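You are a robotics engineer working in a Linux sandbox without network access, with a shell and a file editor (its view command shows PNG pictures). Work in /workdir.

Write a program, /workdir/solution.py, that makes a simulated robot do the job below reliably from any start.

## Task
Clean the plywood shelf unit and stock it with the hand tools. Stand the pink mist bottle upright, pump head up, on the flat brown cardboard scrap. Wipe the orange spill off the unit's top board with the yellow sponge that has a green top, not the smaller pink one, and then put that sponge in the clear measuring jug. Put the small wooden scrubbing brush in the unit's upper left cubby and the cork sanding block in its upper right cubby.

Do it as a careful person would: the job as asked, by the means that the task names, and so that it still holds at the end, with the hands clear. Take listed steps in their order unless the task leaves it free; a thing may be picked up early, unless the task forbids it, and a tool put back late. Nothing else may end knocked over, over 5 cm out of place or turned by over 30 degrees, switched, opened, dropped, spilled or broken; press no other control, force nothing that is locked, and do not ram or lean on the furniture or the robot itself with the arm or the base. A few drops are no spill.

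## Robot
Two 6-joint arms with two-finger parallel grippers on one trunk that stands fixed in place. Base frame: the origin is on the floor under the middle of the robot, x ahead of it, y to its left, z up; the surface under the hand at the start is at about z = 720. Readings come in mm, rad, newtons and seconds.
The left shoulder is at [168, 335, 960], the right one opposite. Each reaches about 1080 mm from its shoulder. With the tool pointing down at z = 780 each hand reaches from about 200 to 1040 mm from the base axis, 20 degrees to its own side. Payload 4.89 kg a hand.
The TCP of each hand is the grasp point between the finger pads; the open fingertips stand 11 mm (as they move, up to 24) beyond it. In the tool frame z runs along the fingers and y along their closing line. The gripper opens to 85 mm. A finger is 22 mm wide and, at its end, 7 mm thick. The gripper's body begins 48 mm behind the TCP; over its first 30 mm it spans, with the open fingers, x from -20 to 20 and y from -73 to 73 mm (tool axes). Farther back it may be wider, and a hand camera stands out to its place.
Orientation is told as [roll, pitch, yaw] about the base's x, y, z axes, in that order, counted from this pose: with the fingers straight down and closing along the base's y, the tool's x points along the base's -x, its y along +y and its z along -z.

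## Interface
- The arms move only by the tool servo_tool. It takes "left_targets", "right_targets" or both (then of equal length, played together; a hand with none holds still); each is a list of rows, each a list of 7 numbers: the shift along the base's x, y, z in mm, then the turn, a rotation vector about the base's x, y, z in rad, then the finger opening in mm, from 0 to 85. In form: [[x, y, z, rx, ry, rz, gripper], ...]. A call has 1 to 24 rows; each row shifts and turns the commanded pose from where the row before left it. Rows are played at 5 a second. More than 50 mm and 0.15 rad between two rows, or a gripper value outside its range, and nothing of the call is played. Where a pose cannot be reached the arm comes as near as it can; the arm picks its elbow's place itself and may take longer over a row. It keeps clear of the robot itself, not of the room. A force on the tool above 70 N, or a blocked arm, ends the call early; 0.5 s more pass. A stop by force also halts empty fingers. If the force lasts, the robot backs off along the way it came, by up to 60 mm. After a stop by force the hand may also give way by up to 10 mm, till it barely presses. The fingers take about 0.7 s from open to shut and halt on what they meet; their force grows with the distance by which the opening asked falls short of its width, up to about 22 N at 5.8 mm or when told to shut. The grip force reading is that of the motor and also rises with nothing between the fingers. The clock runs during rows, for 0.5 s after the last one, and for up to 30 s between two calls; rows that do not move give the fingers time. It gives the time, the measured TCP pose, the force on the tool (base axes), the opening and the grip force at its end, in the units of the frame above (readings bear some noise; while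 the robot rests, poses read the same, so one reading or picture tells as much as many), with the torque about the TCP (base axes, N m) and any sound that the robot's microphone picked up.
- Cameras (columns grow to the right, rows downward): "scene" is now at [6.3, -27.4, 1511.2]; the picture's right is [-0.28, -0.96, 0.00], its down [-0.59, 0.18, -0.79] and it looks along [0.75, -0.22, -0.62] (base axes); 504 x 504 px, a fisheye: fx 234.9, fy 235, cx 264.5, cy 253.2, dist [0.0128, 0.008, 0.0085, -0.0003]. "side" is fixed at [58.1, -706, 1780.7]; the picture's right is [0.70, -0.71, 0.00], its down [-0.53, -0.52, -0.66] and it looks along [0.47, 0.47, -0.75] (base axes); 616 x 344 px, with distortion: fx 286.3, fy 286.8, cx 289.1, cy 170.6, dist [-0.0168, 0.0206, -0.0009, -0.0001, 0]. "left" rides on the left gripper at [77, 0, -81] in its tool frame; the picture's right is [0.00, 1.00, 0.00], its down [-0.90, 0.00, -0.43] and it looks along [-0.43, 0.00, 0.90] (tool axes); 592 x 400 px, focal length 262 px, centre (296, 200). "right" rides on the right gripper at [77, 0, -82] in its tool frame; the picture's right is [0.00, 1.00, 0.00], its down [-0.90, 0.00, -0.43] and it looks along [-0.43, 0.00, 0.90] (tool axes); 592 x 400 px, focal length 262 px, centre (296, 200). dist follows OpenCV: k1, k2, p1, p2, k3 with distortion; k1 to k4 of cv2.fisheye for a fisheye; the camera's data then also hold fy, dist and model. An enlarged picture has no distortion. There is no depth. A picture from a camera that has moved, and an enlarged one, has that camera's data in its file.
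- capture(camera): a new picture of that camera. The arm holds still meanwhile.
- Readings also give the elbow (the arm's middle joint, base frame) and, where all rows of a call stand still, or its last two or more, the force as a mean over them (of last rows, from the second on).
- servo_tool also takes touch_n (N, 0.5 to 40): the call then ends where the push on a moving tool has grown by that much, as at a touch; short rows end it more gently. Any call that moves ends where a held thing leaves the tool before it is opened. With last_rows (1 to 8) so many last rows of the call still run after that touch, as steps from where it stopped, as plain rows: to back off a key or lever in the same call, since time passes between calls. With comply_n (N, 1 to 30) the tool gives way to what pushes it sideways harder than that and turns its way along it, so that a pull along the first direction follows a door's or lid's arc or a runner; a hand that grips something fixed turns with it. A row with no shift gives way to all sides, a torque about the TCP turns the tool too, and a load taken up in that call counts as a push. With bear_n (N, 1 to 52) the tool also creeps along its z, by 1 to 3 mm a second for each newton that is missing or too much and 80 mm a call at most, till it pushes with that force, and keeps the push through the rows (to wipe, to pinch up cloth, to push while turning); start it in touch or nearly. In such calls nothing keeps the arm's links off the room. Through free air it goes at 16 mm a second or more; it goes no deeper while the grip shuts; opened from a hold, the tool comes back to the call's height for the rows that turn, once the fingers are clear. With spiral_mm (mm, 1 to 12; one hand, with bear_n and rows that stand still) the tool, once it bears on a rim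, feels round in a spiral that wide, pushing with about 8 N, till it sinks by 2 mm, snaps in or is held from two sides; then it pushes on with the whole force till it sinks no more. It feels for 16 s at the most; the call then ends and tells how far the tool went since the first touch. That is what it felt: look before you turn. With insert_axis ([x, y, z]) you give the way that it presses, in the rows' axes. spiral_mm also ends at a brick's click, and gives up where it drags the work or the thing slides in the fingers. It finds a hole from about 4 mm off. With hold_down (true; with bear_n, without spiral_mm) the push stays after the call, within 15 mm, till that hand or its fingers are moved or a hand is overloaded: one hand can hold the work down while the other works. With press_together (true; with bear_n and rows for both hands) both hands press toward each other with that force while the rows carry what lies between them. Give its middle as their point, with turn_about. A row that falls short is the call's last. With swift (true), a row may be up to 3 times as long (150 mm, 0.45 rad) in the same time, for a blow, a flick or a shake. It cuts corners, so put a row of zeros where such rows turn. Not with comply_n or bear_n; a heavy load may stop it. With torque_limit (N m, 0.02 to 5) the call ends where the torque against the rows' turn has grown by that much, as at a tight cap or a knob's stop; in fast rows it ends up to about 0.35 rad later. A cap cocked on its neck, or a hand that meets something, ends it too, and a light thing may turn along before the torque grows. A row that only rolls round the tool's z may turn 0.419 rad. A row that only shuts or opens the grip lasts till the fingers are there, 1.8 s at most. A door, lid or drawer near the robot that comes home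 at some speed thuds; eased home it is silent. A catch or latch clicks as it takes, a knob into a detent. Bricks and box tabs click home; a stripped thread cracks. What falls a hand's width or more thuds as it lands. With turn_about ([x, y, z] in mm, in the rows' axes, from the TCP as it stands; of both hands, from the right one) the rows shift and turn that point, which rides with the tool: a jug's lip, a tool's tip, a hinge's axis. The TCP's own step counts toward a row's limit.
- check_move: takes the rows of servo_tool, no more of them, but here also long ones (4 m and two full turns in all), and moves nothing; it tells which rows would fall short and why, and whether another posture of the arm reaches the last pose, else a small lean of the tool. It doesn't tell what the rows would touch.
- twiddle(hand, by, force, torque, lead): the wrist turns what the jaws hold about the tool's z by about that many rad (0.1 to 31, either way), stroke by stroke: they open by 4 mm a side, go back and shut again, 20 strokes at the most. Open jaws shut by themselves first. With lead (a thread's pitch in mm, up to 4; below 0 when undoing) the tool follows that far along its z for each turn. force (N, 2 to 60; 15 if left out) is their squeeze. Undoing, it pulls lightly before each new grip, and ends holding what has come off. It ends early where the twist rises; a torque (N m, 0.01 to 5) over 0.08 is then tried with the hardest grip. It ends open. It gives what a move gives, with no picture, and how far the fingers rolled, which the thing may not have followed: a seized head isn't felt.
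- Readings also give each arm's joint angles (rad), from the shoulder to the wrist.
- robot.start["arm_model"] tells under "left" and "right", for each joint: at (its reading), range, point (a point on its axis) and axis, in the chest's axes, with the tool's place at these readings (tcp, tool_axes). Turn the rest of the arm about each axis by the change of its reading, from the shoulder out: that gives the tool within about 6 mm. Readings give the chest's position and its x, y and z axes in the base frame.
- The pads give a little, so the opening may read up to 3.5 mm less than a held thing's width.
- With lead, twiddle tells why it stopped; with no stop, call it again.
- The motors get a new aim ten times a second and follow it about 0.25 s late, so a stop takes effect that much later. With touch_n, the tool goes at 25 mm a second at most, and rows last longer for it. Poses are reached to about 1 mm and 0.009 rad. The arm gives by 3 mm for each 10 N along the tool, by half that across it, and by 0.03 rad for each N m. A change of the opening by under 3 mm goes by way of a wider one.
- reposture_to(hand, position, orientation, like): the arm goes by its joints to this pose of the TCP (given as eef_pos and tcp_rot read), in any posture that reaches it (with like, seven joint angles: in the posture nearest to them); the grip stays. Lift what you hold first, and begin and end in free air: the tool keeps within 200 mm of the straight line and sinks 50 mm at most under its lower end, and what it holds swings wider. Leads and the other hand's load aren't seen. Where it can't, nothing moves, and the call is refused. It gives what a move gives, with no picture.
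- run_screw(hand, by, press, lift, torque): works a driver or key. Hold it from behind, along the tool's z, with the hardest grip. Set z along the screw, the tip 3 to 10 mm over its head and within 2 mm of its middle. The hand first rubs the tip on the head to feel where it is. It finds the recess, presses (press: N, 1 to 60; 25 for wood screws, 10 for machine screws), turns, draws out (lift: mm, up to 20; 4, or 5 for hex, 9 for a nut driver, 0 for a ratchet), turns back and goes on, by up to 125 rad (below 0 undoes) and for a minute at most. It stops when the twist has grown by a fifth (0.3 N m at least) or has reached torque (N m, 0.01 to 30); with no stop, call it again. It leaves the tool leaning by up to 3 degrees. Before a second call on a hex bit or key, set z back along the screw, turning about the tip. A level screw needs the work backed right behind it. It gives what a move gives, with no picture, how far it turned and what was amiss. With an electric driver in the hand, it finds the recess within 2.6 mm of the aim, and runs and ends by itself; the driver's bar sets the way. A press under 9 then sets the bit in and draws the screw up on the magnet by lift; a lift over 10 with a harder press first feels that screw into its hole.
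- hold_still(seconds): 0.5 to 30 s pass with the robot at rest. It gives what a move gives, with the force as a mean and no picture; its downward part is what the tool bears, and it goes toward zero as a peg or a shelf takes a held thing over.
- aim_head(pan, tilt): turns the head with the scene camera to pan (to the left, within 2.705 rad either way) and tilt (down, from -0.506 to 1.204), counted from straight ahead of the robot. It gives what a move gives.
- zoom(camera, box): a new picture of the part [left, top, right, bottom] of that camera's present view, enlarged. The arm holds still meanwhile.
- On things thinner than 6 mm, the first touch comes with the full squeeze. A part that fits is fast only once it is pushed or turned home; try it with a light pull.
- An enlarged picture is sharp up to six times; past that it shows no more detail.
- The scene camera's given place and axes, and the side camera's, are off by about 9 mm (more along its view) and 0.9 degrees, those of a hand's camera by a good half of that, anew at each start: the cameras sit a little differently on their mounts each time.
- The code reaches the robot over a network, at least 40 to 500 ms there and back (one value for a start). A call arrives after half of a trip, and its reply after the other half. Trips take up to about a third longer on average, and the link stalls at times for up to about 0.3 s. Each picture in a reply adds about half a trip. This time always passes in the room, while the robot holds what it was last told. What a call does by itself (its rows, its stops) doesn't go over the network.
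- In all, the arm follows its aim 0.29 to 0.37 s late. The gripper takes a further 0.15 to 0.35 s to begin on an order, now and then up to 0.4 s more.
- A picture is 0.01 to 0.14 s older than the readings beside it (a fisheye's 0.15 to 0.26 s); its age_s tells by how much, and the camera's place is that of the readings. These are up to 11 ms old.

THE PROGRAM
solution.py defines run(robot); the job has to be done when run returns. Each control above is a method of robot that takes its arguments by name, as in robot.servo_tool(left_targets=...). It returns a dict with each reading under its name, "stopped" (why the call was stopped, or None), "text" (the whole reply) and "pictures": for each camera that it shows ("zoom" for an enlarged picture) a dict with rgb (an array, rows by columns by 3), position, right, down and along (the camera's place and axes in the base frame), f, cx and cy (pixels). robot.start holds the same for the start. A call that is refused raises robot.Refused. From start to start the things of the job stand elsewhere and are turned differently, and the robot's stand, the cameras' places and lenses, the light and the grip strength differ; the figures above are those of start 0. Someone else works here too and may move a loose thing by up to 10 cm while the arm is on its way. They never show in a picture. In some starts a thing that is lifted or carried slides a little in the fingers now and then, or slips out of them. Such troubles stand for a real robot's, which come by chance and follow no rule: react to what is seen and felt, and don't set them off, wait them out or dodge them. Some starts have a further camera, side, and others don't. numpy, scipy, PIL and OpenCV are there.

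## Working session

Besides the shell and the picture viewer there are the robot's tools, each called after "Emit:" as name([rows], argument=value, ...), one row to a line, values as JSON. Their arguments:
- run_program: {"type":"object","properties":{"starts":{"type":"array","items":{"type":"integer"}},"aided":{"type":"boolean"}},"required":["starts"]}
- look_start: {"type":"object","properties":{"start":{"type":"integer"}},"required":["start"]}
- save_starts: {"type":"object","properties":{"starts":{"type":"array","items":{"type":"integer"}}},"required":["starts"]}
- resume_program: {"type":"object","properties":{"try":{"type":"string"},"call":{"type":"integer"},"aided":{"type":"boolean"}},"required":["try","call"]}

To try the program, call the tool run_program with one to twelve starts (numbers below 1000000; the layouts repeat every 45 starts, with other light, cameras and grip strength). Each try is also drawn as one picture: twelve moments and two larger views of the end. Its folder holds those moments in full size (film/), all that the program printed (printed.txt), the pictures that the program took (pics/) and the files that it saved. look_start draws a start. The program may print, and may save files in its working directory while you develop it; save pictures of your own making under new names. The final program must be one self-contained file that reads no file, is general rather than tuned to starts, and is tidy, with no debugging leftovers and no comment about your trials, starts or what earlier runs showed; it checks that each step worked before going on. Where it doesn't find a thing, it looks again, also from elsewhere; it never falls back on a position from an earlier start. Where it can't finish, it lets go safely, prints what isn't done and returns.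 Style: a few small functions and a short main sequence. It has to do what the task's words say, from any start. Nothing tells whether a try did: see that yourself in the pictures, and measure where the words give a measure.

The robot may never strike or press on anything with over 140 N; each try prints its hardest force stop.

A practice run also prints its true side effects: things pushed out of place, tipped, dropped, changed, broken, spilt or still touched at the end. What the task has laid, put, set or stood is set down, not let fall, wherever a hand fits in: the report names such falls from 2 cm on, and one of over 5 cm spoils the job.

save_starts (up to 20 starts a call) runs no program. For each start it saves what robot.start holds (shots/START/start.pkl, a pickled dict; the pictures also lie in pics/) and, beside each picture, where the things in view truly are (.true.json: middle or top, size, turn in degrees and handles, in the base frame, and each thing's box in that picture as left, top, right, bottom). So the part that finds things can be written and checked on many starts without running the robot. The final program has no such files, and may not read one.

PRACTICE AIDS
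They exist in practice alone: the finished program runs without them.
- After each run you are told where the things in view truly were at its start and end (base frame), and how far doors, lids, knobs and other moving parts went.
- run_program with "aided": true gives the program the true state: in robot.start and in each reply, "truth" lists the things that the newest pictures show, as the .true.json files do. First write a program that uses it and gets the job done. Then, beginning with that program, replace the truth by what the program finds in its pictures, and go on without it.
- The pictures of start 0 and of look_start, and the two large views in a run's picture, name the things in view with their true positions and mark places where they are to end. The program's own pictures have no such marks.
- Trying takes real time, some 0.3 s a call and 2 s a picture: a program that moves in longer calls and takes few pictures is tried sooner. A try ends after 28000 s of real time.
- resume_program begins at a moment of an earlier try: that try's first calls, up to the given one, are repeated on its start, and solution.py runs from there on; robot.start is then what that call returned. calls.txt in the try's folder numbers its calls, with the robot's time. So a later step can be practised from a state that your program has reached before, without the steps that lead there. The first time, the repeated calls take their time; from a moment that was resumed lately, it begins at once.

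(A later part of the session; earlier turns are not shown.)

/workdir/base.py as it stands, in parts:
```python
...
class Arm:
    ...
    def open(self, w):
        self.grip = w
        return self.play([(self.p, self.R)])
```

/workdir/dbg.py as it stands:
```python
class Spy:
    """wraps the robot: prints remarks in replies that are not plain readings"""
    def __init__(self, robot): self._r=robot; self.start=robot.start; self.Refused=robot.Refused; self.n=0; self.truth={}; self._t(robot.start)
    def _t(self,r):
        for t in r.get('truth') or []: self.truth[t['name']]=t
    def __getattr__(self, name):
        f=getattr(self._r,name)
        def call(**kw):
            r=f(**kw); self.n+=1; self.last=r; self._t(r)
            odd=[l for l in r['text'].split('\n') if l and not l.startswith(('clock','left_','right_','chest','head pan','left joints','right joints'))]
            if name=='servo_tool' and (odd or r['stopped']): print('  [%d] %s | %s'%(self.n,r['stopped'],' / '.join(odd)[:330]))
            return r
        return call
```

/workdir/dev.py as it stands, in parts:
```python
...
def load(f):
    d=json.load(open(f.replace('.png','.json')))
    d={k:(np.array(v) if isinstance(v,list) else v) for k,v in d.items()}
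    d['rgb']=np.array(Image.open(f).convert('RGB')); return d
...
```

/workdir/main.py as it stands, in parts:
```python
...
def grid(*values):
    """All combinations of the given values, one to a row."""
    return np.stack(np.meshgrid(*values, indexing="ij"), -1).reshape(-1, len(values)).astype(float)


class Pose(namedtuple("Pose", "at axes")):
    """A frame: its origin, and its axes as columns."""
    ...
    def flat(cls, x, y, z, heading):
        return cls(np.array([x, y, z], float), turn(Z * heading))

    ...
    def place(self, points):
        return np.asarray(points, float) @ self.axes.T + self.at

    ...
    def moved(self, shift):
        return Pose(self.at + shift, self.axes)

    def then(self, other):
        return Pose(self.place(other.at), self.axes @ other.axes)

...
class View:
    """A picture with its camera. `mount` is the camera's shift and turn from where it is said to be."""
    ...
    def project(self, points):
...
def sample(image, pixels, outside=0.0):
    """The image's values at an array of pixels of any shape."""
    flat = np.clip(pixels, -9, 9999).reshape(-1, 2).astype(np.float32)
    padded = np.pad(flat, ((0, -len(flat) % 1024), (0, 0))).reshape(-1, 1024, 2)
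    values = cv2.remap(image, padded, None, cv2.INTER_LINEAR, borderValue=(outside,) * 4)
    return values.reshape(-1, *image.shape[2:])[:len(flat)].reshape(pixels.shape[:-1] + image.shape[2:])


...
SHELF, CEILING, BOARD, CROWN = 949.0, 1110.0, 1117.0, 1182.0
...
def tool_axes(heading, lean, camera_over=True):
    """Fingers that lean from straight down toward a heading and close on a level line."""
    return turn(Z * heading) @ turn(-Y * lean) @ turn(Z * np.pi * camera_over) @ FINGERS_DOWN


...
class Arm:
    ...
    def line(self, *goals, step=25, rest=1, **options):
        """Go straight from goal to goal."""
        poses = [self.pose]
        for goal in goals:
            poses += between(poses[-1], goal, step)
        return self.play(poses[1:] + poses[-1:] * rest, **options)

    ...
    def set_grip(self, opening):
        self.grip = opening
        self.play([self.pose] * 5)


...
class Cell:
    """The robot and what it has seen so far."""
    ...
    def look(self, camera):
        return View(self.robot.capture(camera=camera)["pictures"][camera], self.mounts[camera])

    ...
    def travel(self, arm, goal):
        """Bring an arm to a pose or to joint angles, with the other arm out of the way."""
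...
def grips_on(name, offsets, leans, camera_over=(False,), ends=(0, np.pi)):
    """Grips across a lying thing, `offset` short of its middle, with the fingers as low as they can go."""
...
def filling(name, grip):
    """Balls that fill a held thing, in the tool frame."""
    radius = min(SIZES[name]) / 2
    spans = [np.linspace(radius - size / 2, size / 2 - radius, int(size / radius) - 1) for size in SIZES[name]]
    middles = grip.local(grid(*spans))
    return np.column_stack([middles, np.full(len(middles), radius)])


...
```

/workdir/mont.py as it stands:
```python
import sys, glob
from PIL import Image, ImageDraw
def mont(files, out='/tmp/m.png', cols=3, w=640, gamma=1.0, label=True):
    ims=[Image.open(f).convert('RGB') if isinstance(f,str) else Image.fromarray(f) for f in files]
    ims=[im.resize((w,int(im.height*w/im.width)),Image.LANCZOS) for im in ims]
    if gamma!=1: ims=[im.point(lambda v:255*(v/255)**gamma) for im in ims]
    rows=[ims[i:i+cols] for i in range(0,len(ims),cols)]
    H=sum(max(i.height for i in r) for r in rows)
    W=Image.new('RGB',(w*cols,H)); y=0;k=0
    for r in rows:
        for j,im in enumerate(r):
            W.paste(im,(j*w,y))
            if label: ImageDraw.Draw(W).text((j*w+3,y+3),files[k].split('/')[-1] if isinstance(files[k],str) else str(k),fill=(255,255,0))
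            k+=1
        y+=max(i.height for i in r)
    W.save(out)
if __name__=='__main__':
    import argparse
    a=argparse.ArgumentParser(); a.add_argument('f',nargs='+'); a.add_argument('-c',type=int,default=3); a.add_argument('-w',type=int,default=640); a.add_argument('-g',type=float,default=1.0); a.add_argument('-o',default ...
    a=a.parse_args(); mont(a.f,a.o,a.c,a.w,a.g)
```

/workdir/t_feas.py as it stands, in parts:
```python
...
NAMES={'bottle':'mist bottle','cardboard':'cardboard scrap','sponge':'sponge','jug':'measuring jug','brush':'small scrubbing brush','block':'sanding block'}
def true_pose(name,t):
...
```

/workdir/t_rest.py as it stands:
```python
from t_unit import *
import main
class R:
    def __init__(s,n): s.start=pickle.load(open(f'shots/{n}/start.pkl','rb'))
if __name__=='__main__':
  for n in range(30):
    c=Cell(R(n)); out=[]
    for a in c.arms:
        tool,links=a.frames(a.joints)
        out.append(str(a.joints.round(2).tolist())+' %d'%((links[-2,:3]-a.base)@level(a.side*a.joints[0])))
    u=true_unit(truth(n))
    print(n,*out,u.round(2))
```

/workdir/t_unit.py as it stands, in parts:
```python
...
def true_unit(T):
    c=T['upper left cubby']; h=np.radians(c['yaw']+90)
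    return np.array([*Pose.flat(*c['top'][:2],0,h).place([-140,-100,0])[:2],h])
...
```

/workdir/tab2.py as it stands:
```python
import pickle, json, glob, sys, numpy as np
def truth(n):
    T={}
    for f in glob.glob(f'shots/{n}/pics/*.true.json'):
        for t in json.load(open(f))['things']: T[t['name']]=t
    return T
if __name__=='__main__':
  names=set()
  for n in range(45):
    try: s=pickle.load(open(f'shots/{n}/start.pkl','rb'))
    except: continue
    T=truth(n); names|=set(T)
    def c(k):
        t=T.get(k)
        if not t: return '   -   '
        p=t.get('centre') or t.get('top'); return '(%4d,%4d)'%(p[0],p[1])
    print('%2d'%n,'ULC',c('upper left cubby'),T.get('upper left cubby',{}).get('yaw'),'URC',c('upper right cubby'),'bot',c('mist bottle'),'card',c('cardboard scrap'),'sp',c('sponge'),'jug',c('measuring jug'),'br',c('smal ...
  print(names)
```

Emit:
run_program(starts=[0], aided=true)

```text
start 0: the program ran to its end; ended at 51 s after 27 calls; force stops 0; side effects: sponge is still touched; sponge was laid on the spill, not wiped over it; picture: runs/014_start0/film.png
truly, at the start (base frame, mm): mist bottle middle [919.0, 131.0, 966.0], turned -91.0 degrees; cardboard scrap middle [494.0, 247.0, 722.0], turned -51.0 degrees; sponge middle [436.0, -184.0, 736.0]; measuring jug middle [431.0, -570.0, 792.0], turned 27.0 degrees; small scrubbing brush middle [483.0, 81.0, 737.0], turned -161.0 degrees; upper left cubby top [990.0, 87.0, 949.0], turned -90.0 degrees; sanding block middle [509.0, -55.0, 735.0], turned -103.0 degrees; upper right cubby top [990.0, -116.0, 949.0], turned -90.0 degrees
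truly, at the end (base frame, mm): mist bottle middle [919.0, 131.0, 966.0], turned -91.0 degrees; cardboard scrap middle [494.0, 247.0, 722.0], turned -51.0 degrees; sponge middle [911.0, -72.0, 1135.0]; measuring jug middle [431.0, -570.0, 792.0], turned 27.0 degrees; small scrubbing brush middle [483.0, 81.0, 737.0], turned -161.0 degrees; upper left cubby top [990.0, 87.0, 949.0], turned -90.0 degrees; sanding block middle [509.0, -55.0, 735.0], turned -103.0 degrees; upper right cubby top [990.0, -116.0, 949.0], turned -90.0 degrees; thin top board middle [990.0, -13.0, 1114.0], turned -90.0 degrees; plywood shelf unit middle [992.0, -13.0, 951.0], turned -90.0 degrees; striped rag middle [916.0, -77.0, 755.0], its own corners [[843.0, -34.0, 731.0], [909.0, -175.0, 739.0], [917.0, -75.0, 739.0], [870.0, 11.0, 739.0]], 27% lying open; plywood drawer middle [971.0, 113.0, 777.0], slid to 0.0 (shut 0.0, open 190.0)
truly, parts that move: mist button slides from 0 (shut) to 5 (open) mm: -0 at the start, -0 to -0 on the way, -0 at the end; plywood drawer slides from 0 (shut) to 190 (open) mm: 0 at the start, 0 to 0 on the way, 0 at the end
['mist bottle', 'cardboard scrap', 'sponge', 'measuring jug', 'small scrubbing brush', 'upper left cubby', 'sanding block', 'upper right cubby']
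62 60.7 2.2 [-0.2 -0.4  0. ]
55 53.5 5.5 [-0.1 -1.3  2.9]
45 47.0 7.9 [ 1.  -1.2  4.2]
30 33.9 12.1 [ 0.7 -2.1  7.2]
0 24.6 19.7 [ 0.  -2.7  8.6]
{'name': 'sponge', 'centre': [436.0, -181.0, 736.0], 'corners': [[469.0, -217.0, 732.0], [455.0, -131.0, 723.0], [394.0, -147.0, 724.0], [428.0, -230.0, 723.0]], 'top_z': 753.0}
{'name': 'sponge', 'centre': [460.0, -273.0, 890.0], 'corners': [[493.0, -308.0, 887.0], [480.0, -224.0, 877.0], [418.0, -241.0, 877.0], [449.0, -320.0, 887.0]], 'top_z': 909.0} 22.4
dict_keys(['mist bottle', 'cardboard scrap', 'sponge', 'measuring jug', 'small scrubbing brush', 'upper left cubby', 'sanding block', 'upper right cubby', 'polishing cloth', 'tin of wax', 'thin top board', 'plywood shelf unit', 'mist button', 'pump head'])
  [26] stopped in row 6 (right hand): the force on the tool changed by as much as was asked; the commanded pose now lies on the row's line, as far along as the tool got | stopped in row 6 (right hand): the force on the tool changed by as much as was asked; the commanded pose now lies on the row's line, as far along as the tool got
stopped in row 6 (right hand): the force on the tool changed by as much as was asked; the commanded pose now lies on the row's line, as far along as the tool got [-0.5         0.4         9.30662814] [ 0.1 -0.1  2.7]
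```

```bash
cd /workdir && ls runs/014_start0/pics/*.png runs/014_start0/film && python3 mont.py runs/014_start0/pics/*right.png runs/014_start0/pics/*side.png -c 3 -w 592
```

```text
runs/014_start0/pics/000_left.png
runs/014_start0/pics/000_right.png
runs/014_start0/pics/000_scene.png
runs/014_start0/pics/000_side.png
runs/014_start0/pics/004_scene.png
runs/014_start0/pics/007_right.png
runs/014_start0/pics/010_right.png
runs/014_start0/pics/012_right.png
runs/014_start0/pics/020_right.png
runs/014_start0/pics/021_side.png
runs/014_start0/pics/023_right.png
runs/014_start0/pics/031_right.png
runs/014_start0/pics/035_right.png

runs/014_start0/film:
00_0s.png
01_5s.png
02_5s.png
03_13s.png
04_19s.png
05_26s.png
06_26s.png
07_31s.png
08_37s.png
09_43s.png
10_49s.png
11_51s.png
```

View /tmp/m.png

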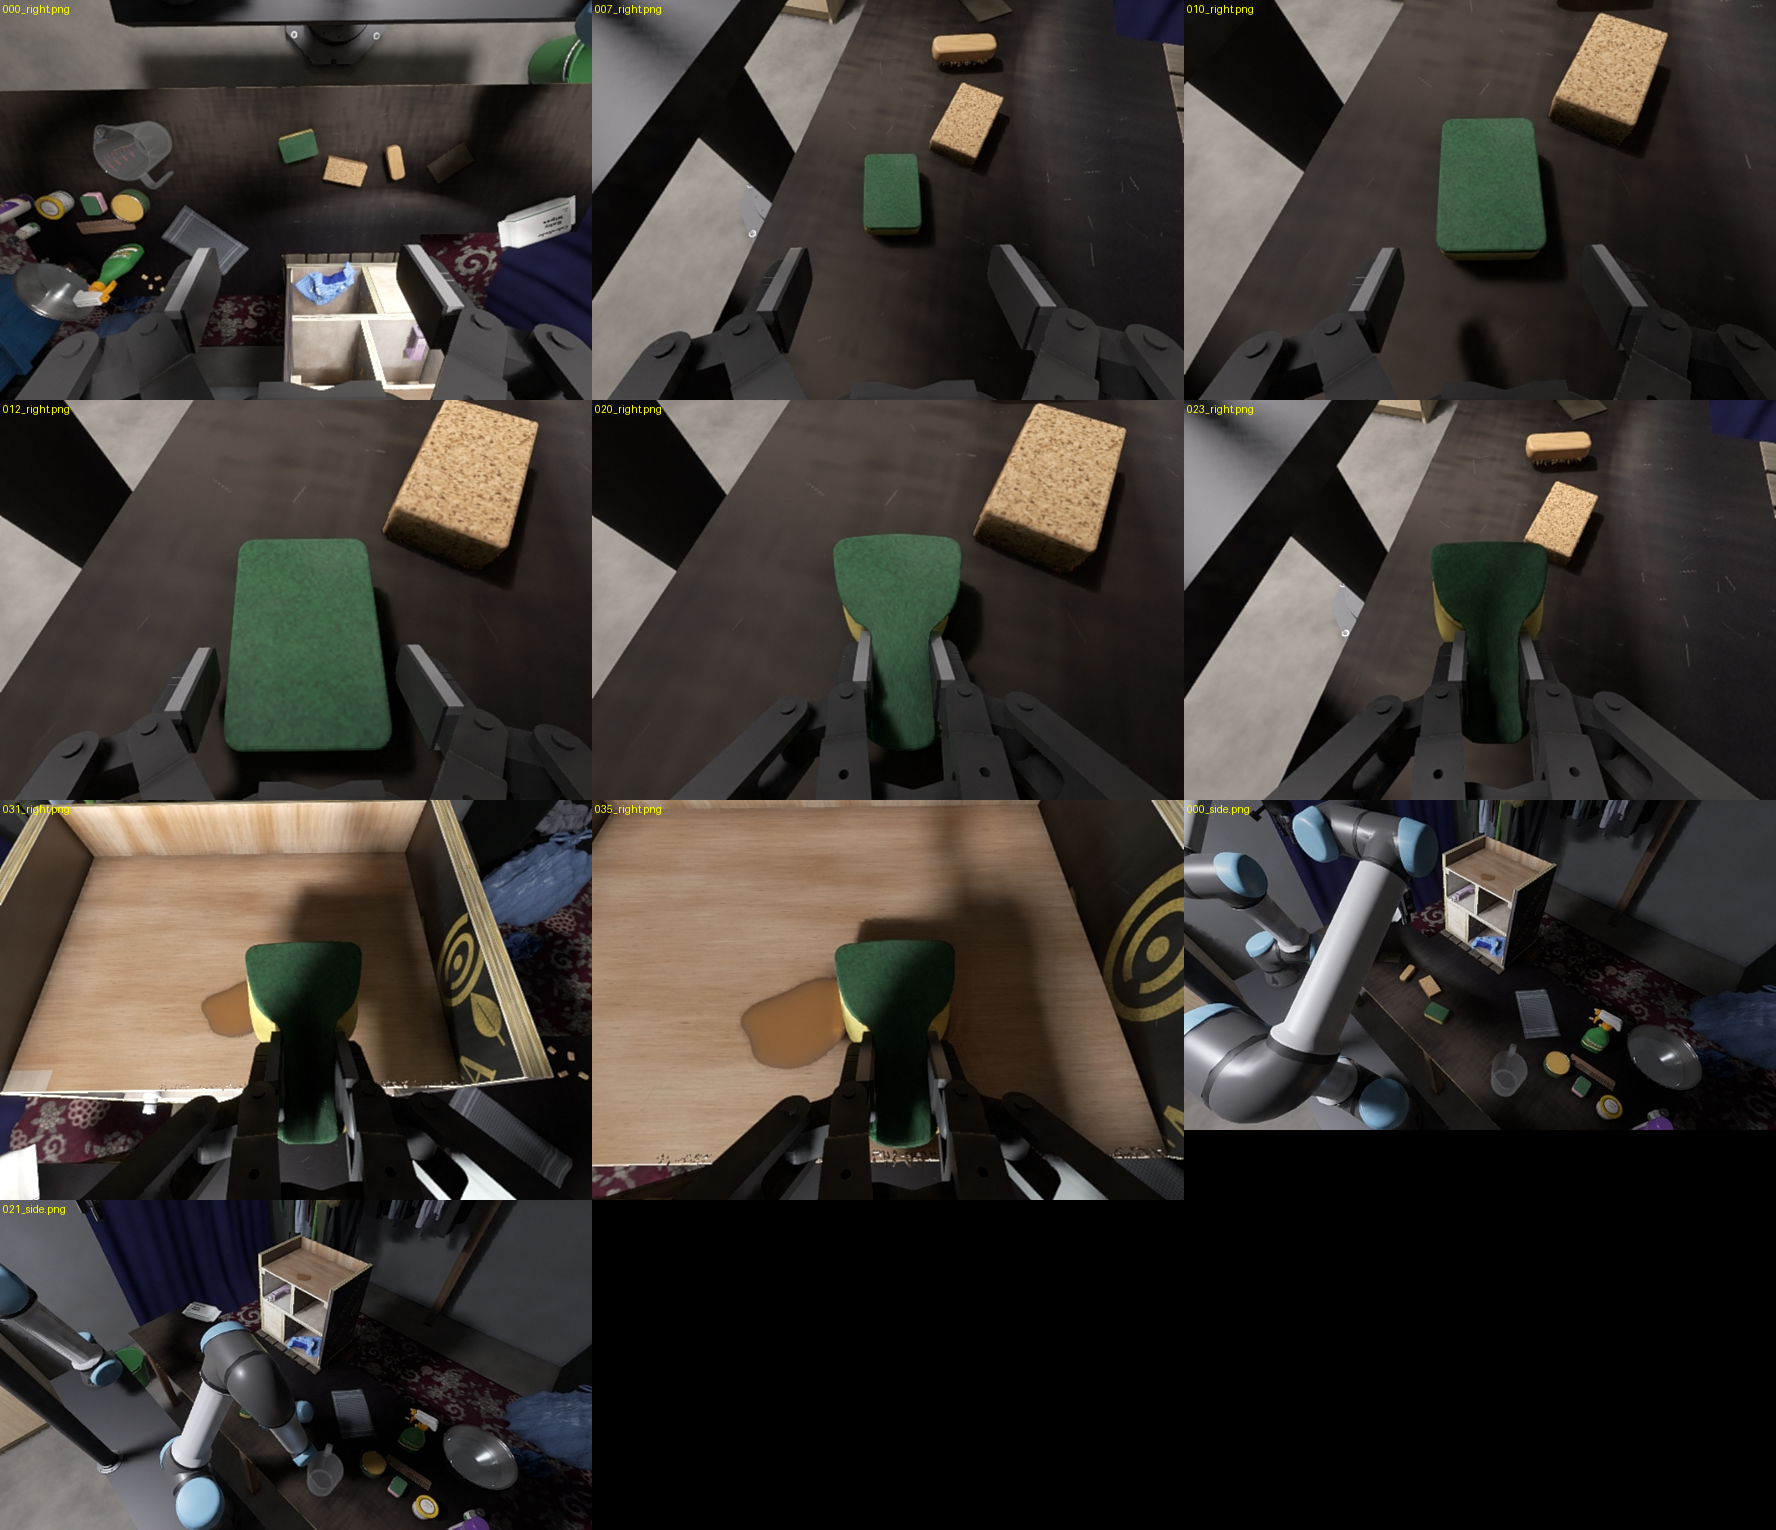

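View /workdir/runs/014_start0/film.png

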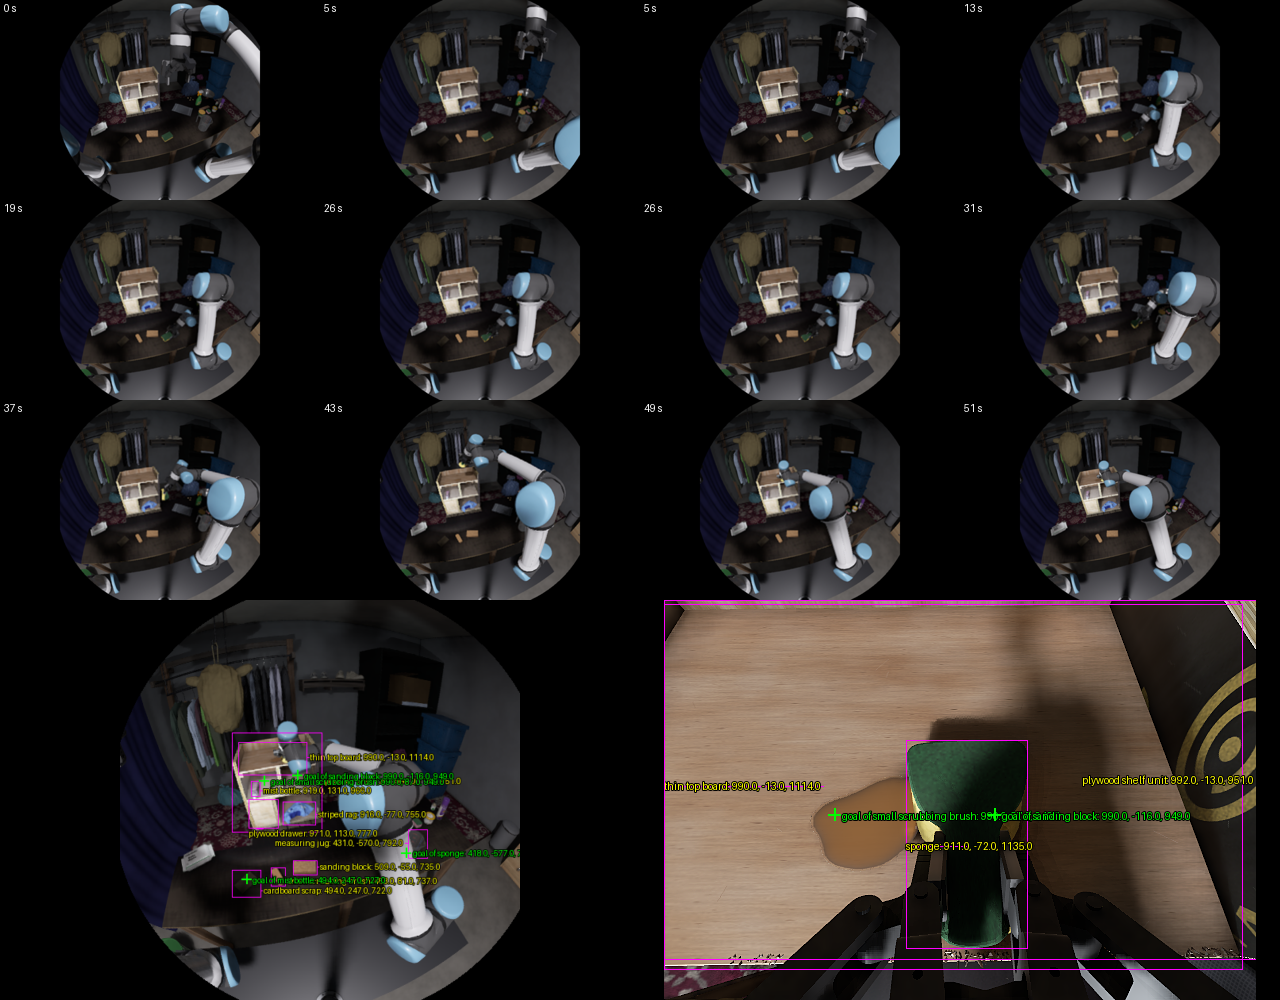

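```bash
cd /workdir && tail -4 runs/014_start0/calls.txt | cut -c1-200; cat > exp_wipe.py <<'E'
import sys, time; sys.path.insert(0,'/workdir')
from main import *
from dbg import Spy
import pickle
from t_feas import true_pose, NAMES, true_unit, truth
import os
def run(robot):
    print(list(robot.start))
    s=pickle.load(open('/workdir/shots/0/start.pkl','rb'))
    robot=Spy(robot); robot.start={**s,**robot.start}; cell=Cell(robot)
    here=os.getcwd(); os.chdir('/workdir'); T=truth(0); os.chdir(here)
    u=true_unit(T); cell.unit=Pose.flat(u[0],u[1],0,u[2])
    cell.things={k:true_pose(k,T[v]) for k,v in NAMES.items() if v in T}; del cell.things['sponge']
    arm=cell.arms[1]; arm.grip=0
    grip=grips_on('sponge',[20],[.85],[True])[0]; arm.load=filling('sponge',grip)
    def at(u,v,up): return cell.unit.then(Pose.flat(u,v,BOARD+15.5+up,0)).then(grip)
    for up in (7,5,3):
        arm.line(at(57,-60,up),step=3,rest=3); print(up,arm.force)
    for k in range(3):
        arm.line(at(57,80,3),step=10); print(arm.force,arm.opening); cell.look('right')
        arm.line(at(57,-80,3),step=10); print(arm.force,arm.opening); cell.look('right')
    arm.line(at(20,-60,90))
    jug=cell.things['jug'].at
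    pose=Pose(np.array([418,-577,865+120.]),tool_axes(0,-.3,True))
    cell.travel(arm,pose); cell.look('right'); print(robot.truth['sponge'])
    print(arm.line(pose.moved(-Z*135+X*15),step=5,touch_n=2),arm.pose.at); cell.look('right'); cell.look('scene'); print(robot.truth['sponge'])
    for o in (45,58,66):
        arm.set_grip(o); print(arm.force); cell.look('right'); print(robot.truth['sponge'])
    arm.line(pose); cell.look('right'); print(robot.truth['sponge'],robot.truth['measuring jug'])
E
cp exp_wipe.py solution.py
```

```text
24 47.2 s capture
25 49.0 s servo_tool
26 50.8 s servo_tool
27 51.0 s capture
```

Emit:
resume_program(try="014_start0", call=26, aided=true)

```text
start 0: the program ran to its end; ended at 120 s after 34 calls; force stops 0; side effects: none; picture: runs/015_start0/film.png
truly, at the start (base frame, mm): mist bottle middle [919.0, 131.0, 966.0], turned -91.0 degrees; cardboard scrap middle [494.0, 247.0, 722.0], turned -51.0 degrees; sponge middle [436.0, -184.0, 736.0]; measuring jug middle [431.0, -570.0, 792.0], turned 27.0 degrees; small scrubbing brush middle [483.0, 81.0, 737.0], turned -161.0 degrees; upper left cubby top [990.0, 87.0, 949.0], turned -90.0 degrees; sanding block middle [509.0, -55.0, 735.0], turned -103.0 degrees; upper right cubby top [990.0, -116.0, 949.0], turned -90.0 degrees
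truly, at the end (base frame, mm): mist bottle middle [919.0, 131.0, 966.0], turned -91.0 degrees; cardboard scrap middle [494.0, 247.0, 722.0], turned -51.0 degrees; sponge middle [437.0, -575.0, 771.0]; measuring jug middle [431.0, -570.0, 792.0], turned 27.0 degrees; small scrubbing brush middle [483.0, 81.0, 737.0], turned -161.0 degrees; upper left cubby top [990.0, 87.0, 949.0], turned -90.0 degrees; sanding block middle [509.0, -55.0, 735.0], turned -103.0 degrees; upper right cubby top [990.0, -116.0, 949.0], turned -90.0 degrees; tin of wax middle [605.0, -680.0, 740.0], turned -90.0 degrees; waxing sponge middle [600.0, -790.0, 735.0]; spray cleaner trigger middle [775.0, -700.0, 900.0], turned to -0.0 degrees (shut 0.0, open 20.0); lid middle [595.0, -890.0, 768.0], turned -90.0 degrees; comb middle [685.0, -790.0, 722.0], turned -85.0 degrees; polishing cloth middle [754.0, -489.0, 721.0], its own corners [[616.0, -530.0, 721.0], [620.0, -532.0, 723.0], [781.0, -353.0, 723.0], [780.0, -352.0, 721.0]], 52% lying open; spray cleaner middle [780.0, -730.0, 832.0], turned -80.0 degrees; body butter jar middle [595.0, -890.0, 745.0], turned -90.0 degrees
truly, parts that move: plywood drawer slides from 0 (shut) to 190 (open) mm: 0 at the start, 0 to 0 on the way, 0 at the end; spray cleaner trigger turns from 0 (shut) to 20 (open) degrees: -0 at the start, -0 to -0 on the way, -0 at the end
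['stopped', 'text', 'clock', 'left_eef_pos', 'left_tcp_rot', 'left_ft_force', 'left_moment', 'left_opening', 'left_grip_force', 'left_joint angles', 'left_elbow', 'right_eef_pos', 'right_tcp_rot', 'right_ft_force', 'right_moment', 'right_opening', 'right_grip_force', 'right_joint angles', 'right_elbow', "right joints allow a turn about the tool's z of", 'chest position', 'chest axes', 'head pan, tilt', 'stopped in row 6 (right hand)', 'truth', 'pictures', 'arm_model']
7 [-2.1  0.4  4.6]
5 [-1.8  0.2  7.5]
3 [-2.4  1.1  9.5]
[-0.4 -6.2  9.6] 23.8
[-0.8  6.  10.1] 23.8
[ 0.  -5.1  8.7] 23.8
[-0.2  6.8  9.9] 23.8
[ 0.3 -6.3  9.7] 23.8
[-0.3  6.3  9.9] 23.8
{'name': 'sponge', 'centre': [413.0, -577.0, 955.0], 'corners': [[443.0, -607.0, 921.0], [443.0, -547.0, 921.0], [384.0, -554.0, 988.0], [384.0, -600.0, 988.0]], 'top_z': 1005.0}
None [ 432.7 -576.7  851.2]
{'name': 'sponge', 'centre': [428.0, -577.0, 821.0], 'corners': [[458.0, -606.0, 787.0], [457.0, -546.0, 787.0], [399.0, -554.0, 854.0], [399.0, -600.0, 854.0]], 'top_z': 872.0}
[0.2 0.6 0.1]
{'name': 'sponge', 'centre': [430.0, -577.0, 824.0], 'corners': [[459.0, -607.0, 788.0], [458.0, -547.0, 787.0], [404.0, -546.0, 859.0], [404.0, -607.0, 860.0]], 'top_z': 874.0}
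[-0.1  0.2 -0.2]
{'name': 'sponge', 'centre': [437.0, -575.0, 771.0], 'corners': [[456.0, -605.0, 805.0], [448.0, -542.0, 804.0], [417.0, -546.0, 739.0], [425.0, -608.0, 737.0]], 'top_z': 819.0}
[ 0.  -0.7  0.8]
{'name': 'sponge', 'centre': [437.0, -575.0, 771.0], 'corners': [[457.0, -605.0, 805.0], [449.0, -542.0, 804.0], [417.0, -546.0, 739.0], [425.0, -608.0, 737.0]], 'top_z': 819.0}
{'name': 'sponge', 'centre': [437.0, -575.0, 771.0], 'corners': [[457.0, -605.0, 805.0], [449.0, -542.0, 804.0], [417.0, -546.0, 739.0], [425.0, -608.0, 737.0]], 'top_z': 819.0} {'name': 'measuring jug', 'centre': [431.0, -570.0, 792.0], 'size': [173.0, 120.0, 145.0], 'yaw': 27.0, 'tilt': 0, 'foot_top_z': [720.0, 865.0], 'handles': [[502.0, -533.0, 800.0]]}
```

```bash
cd /workdir && python3 mont.py $(ls runs/015_start0/pics/*right.png | tail -12) -c 4 -w 470
```

```text
(no output)
```

View /tmp/m.png

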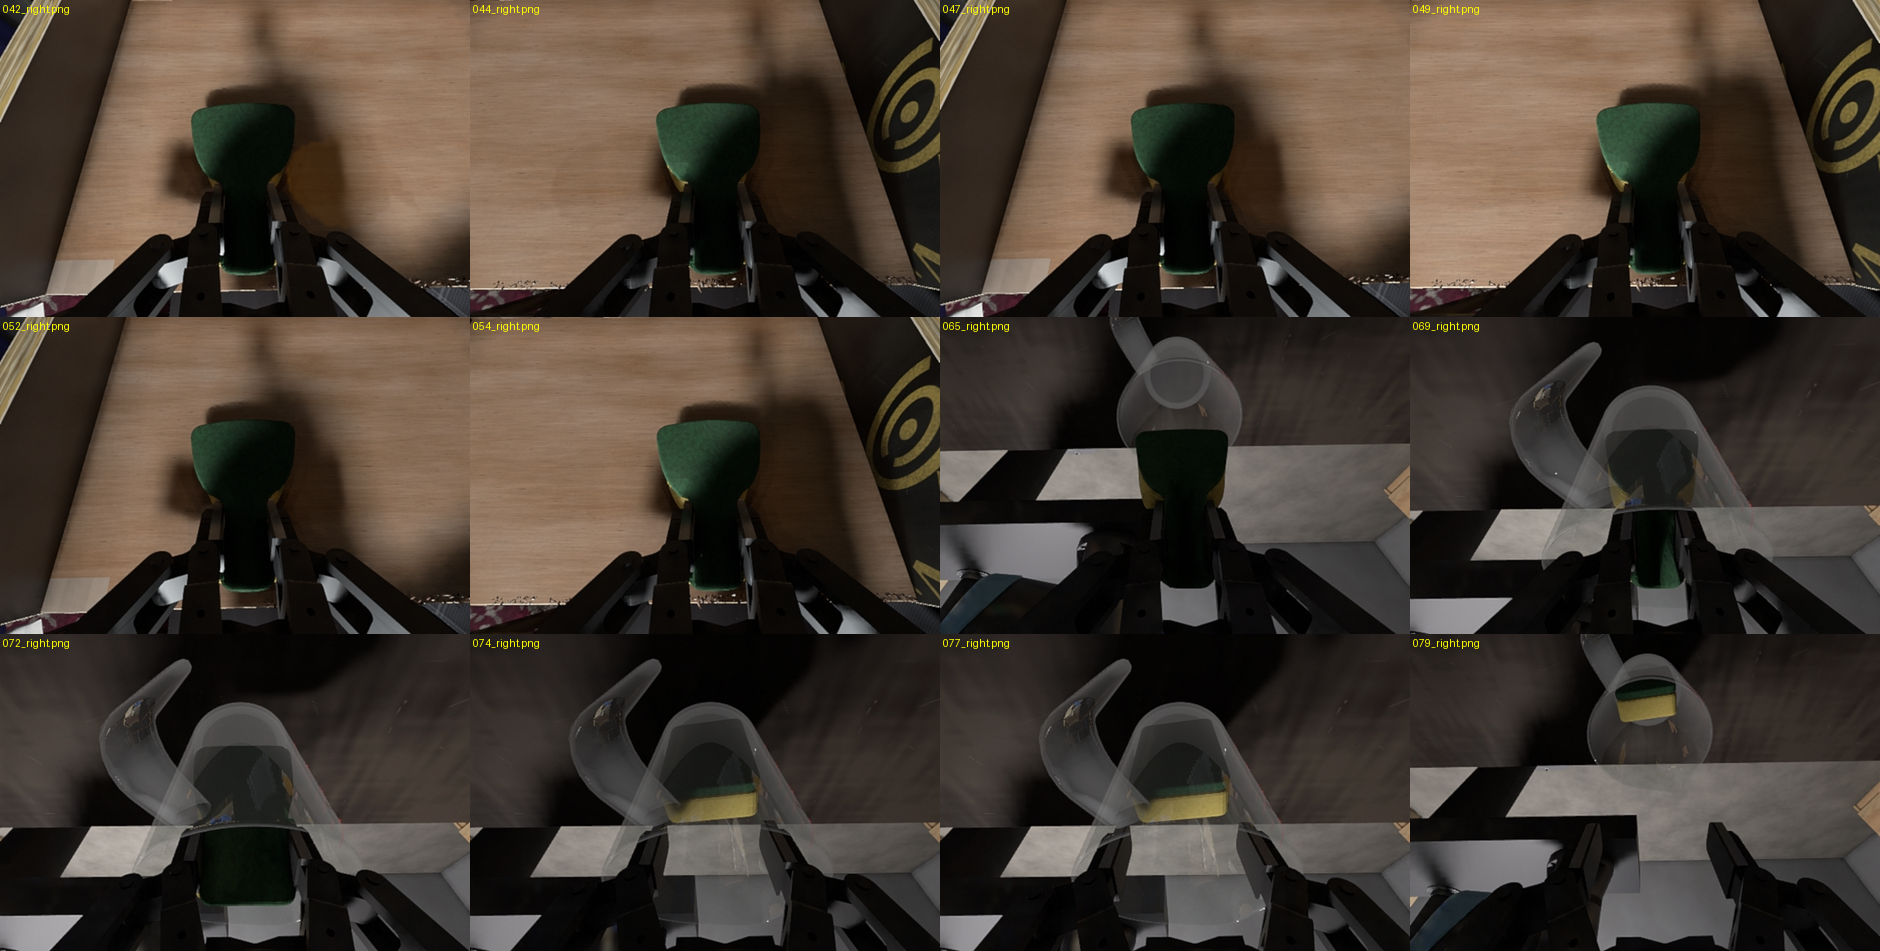

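```bash
cd /workdir
cat > t_board.py <<'E'
from t_unit import *
from mont import mont
def board(view,U,res=1.0):
    u=np.arange(290,-10,-res); v=np.arange(215,-215,-res)
    return sample(view.rgb,view.project(U.place(grid(u,v,[BOARD]).reshape(len(u),len(v),3))))
if __name__=='__main__':
  ims=[]
  for d in sorted(glob.glob('runs/01[23]_*')):
    n=int(d.split('start')[1]); t=true_unit(truth(n)); U=Pose.flat(t[0],t[1],0,t[2])
    f=sorted(glob.glob(d+'/pics/*zoom*.png'))
    if f: ims.append(board(View(load(f[0]),np.zeros(6)),U).astype(np.uint8))
  mont(ims,cols=4,w=430)
E
python3 t_board.py
```

```text
(no output)
```

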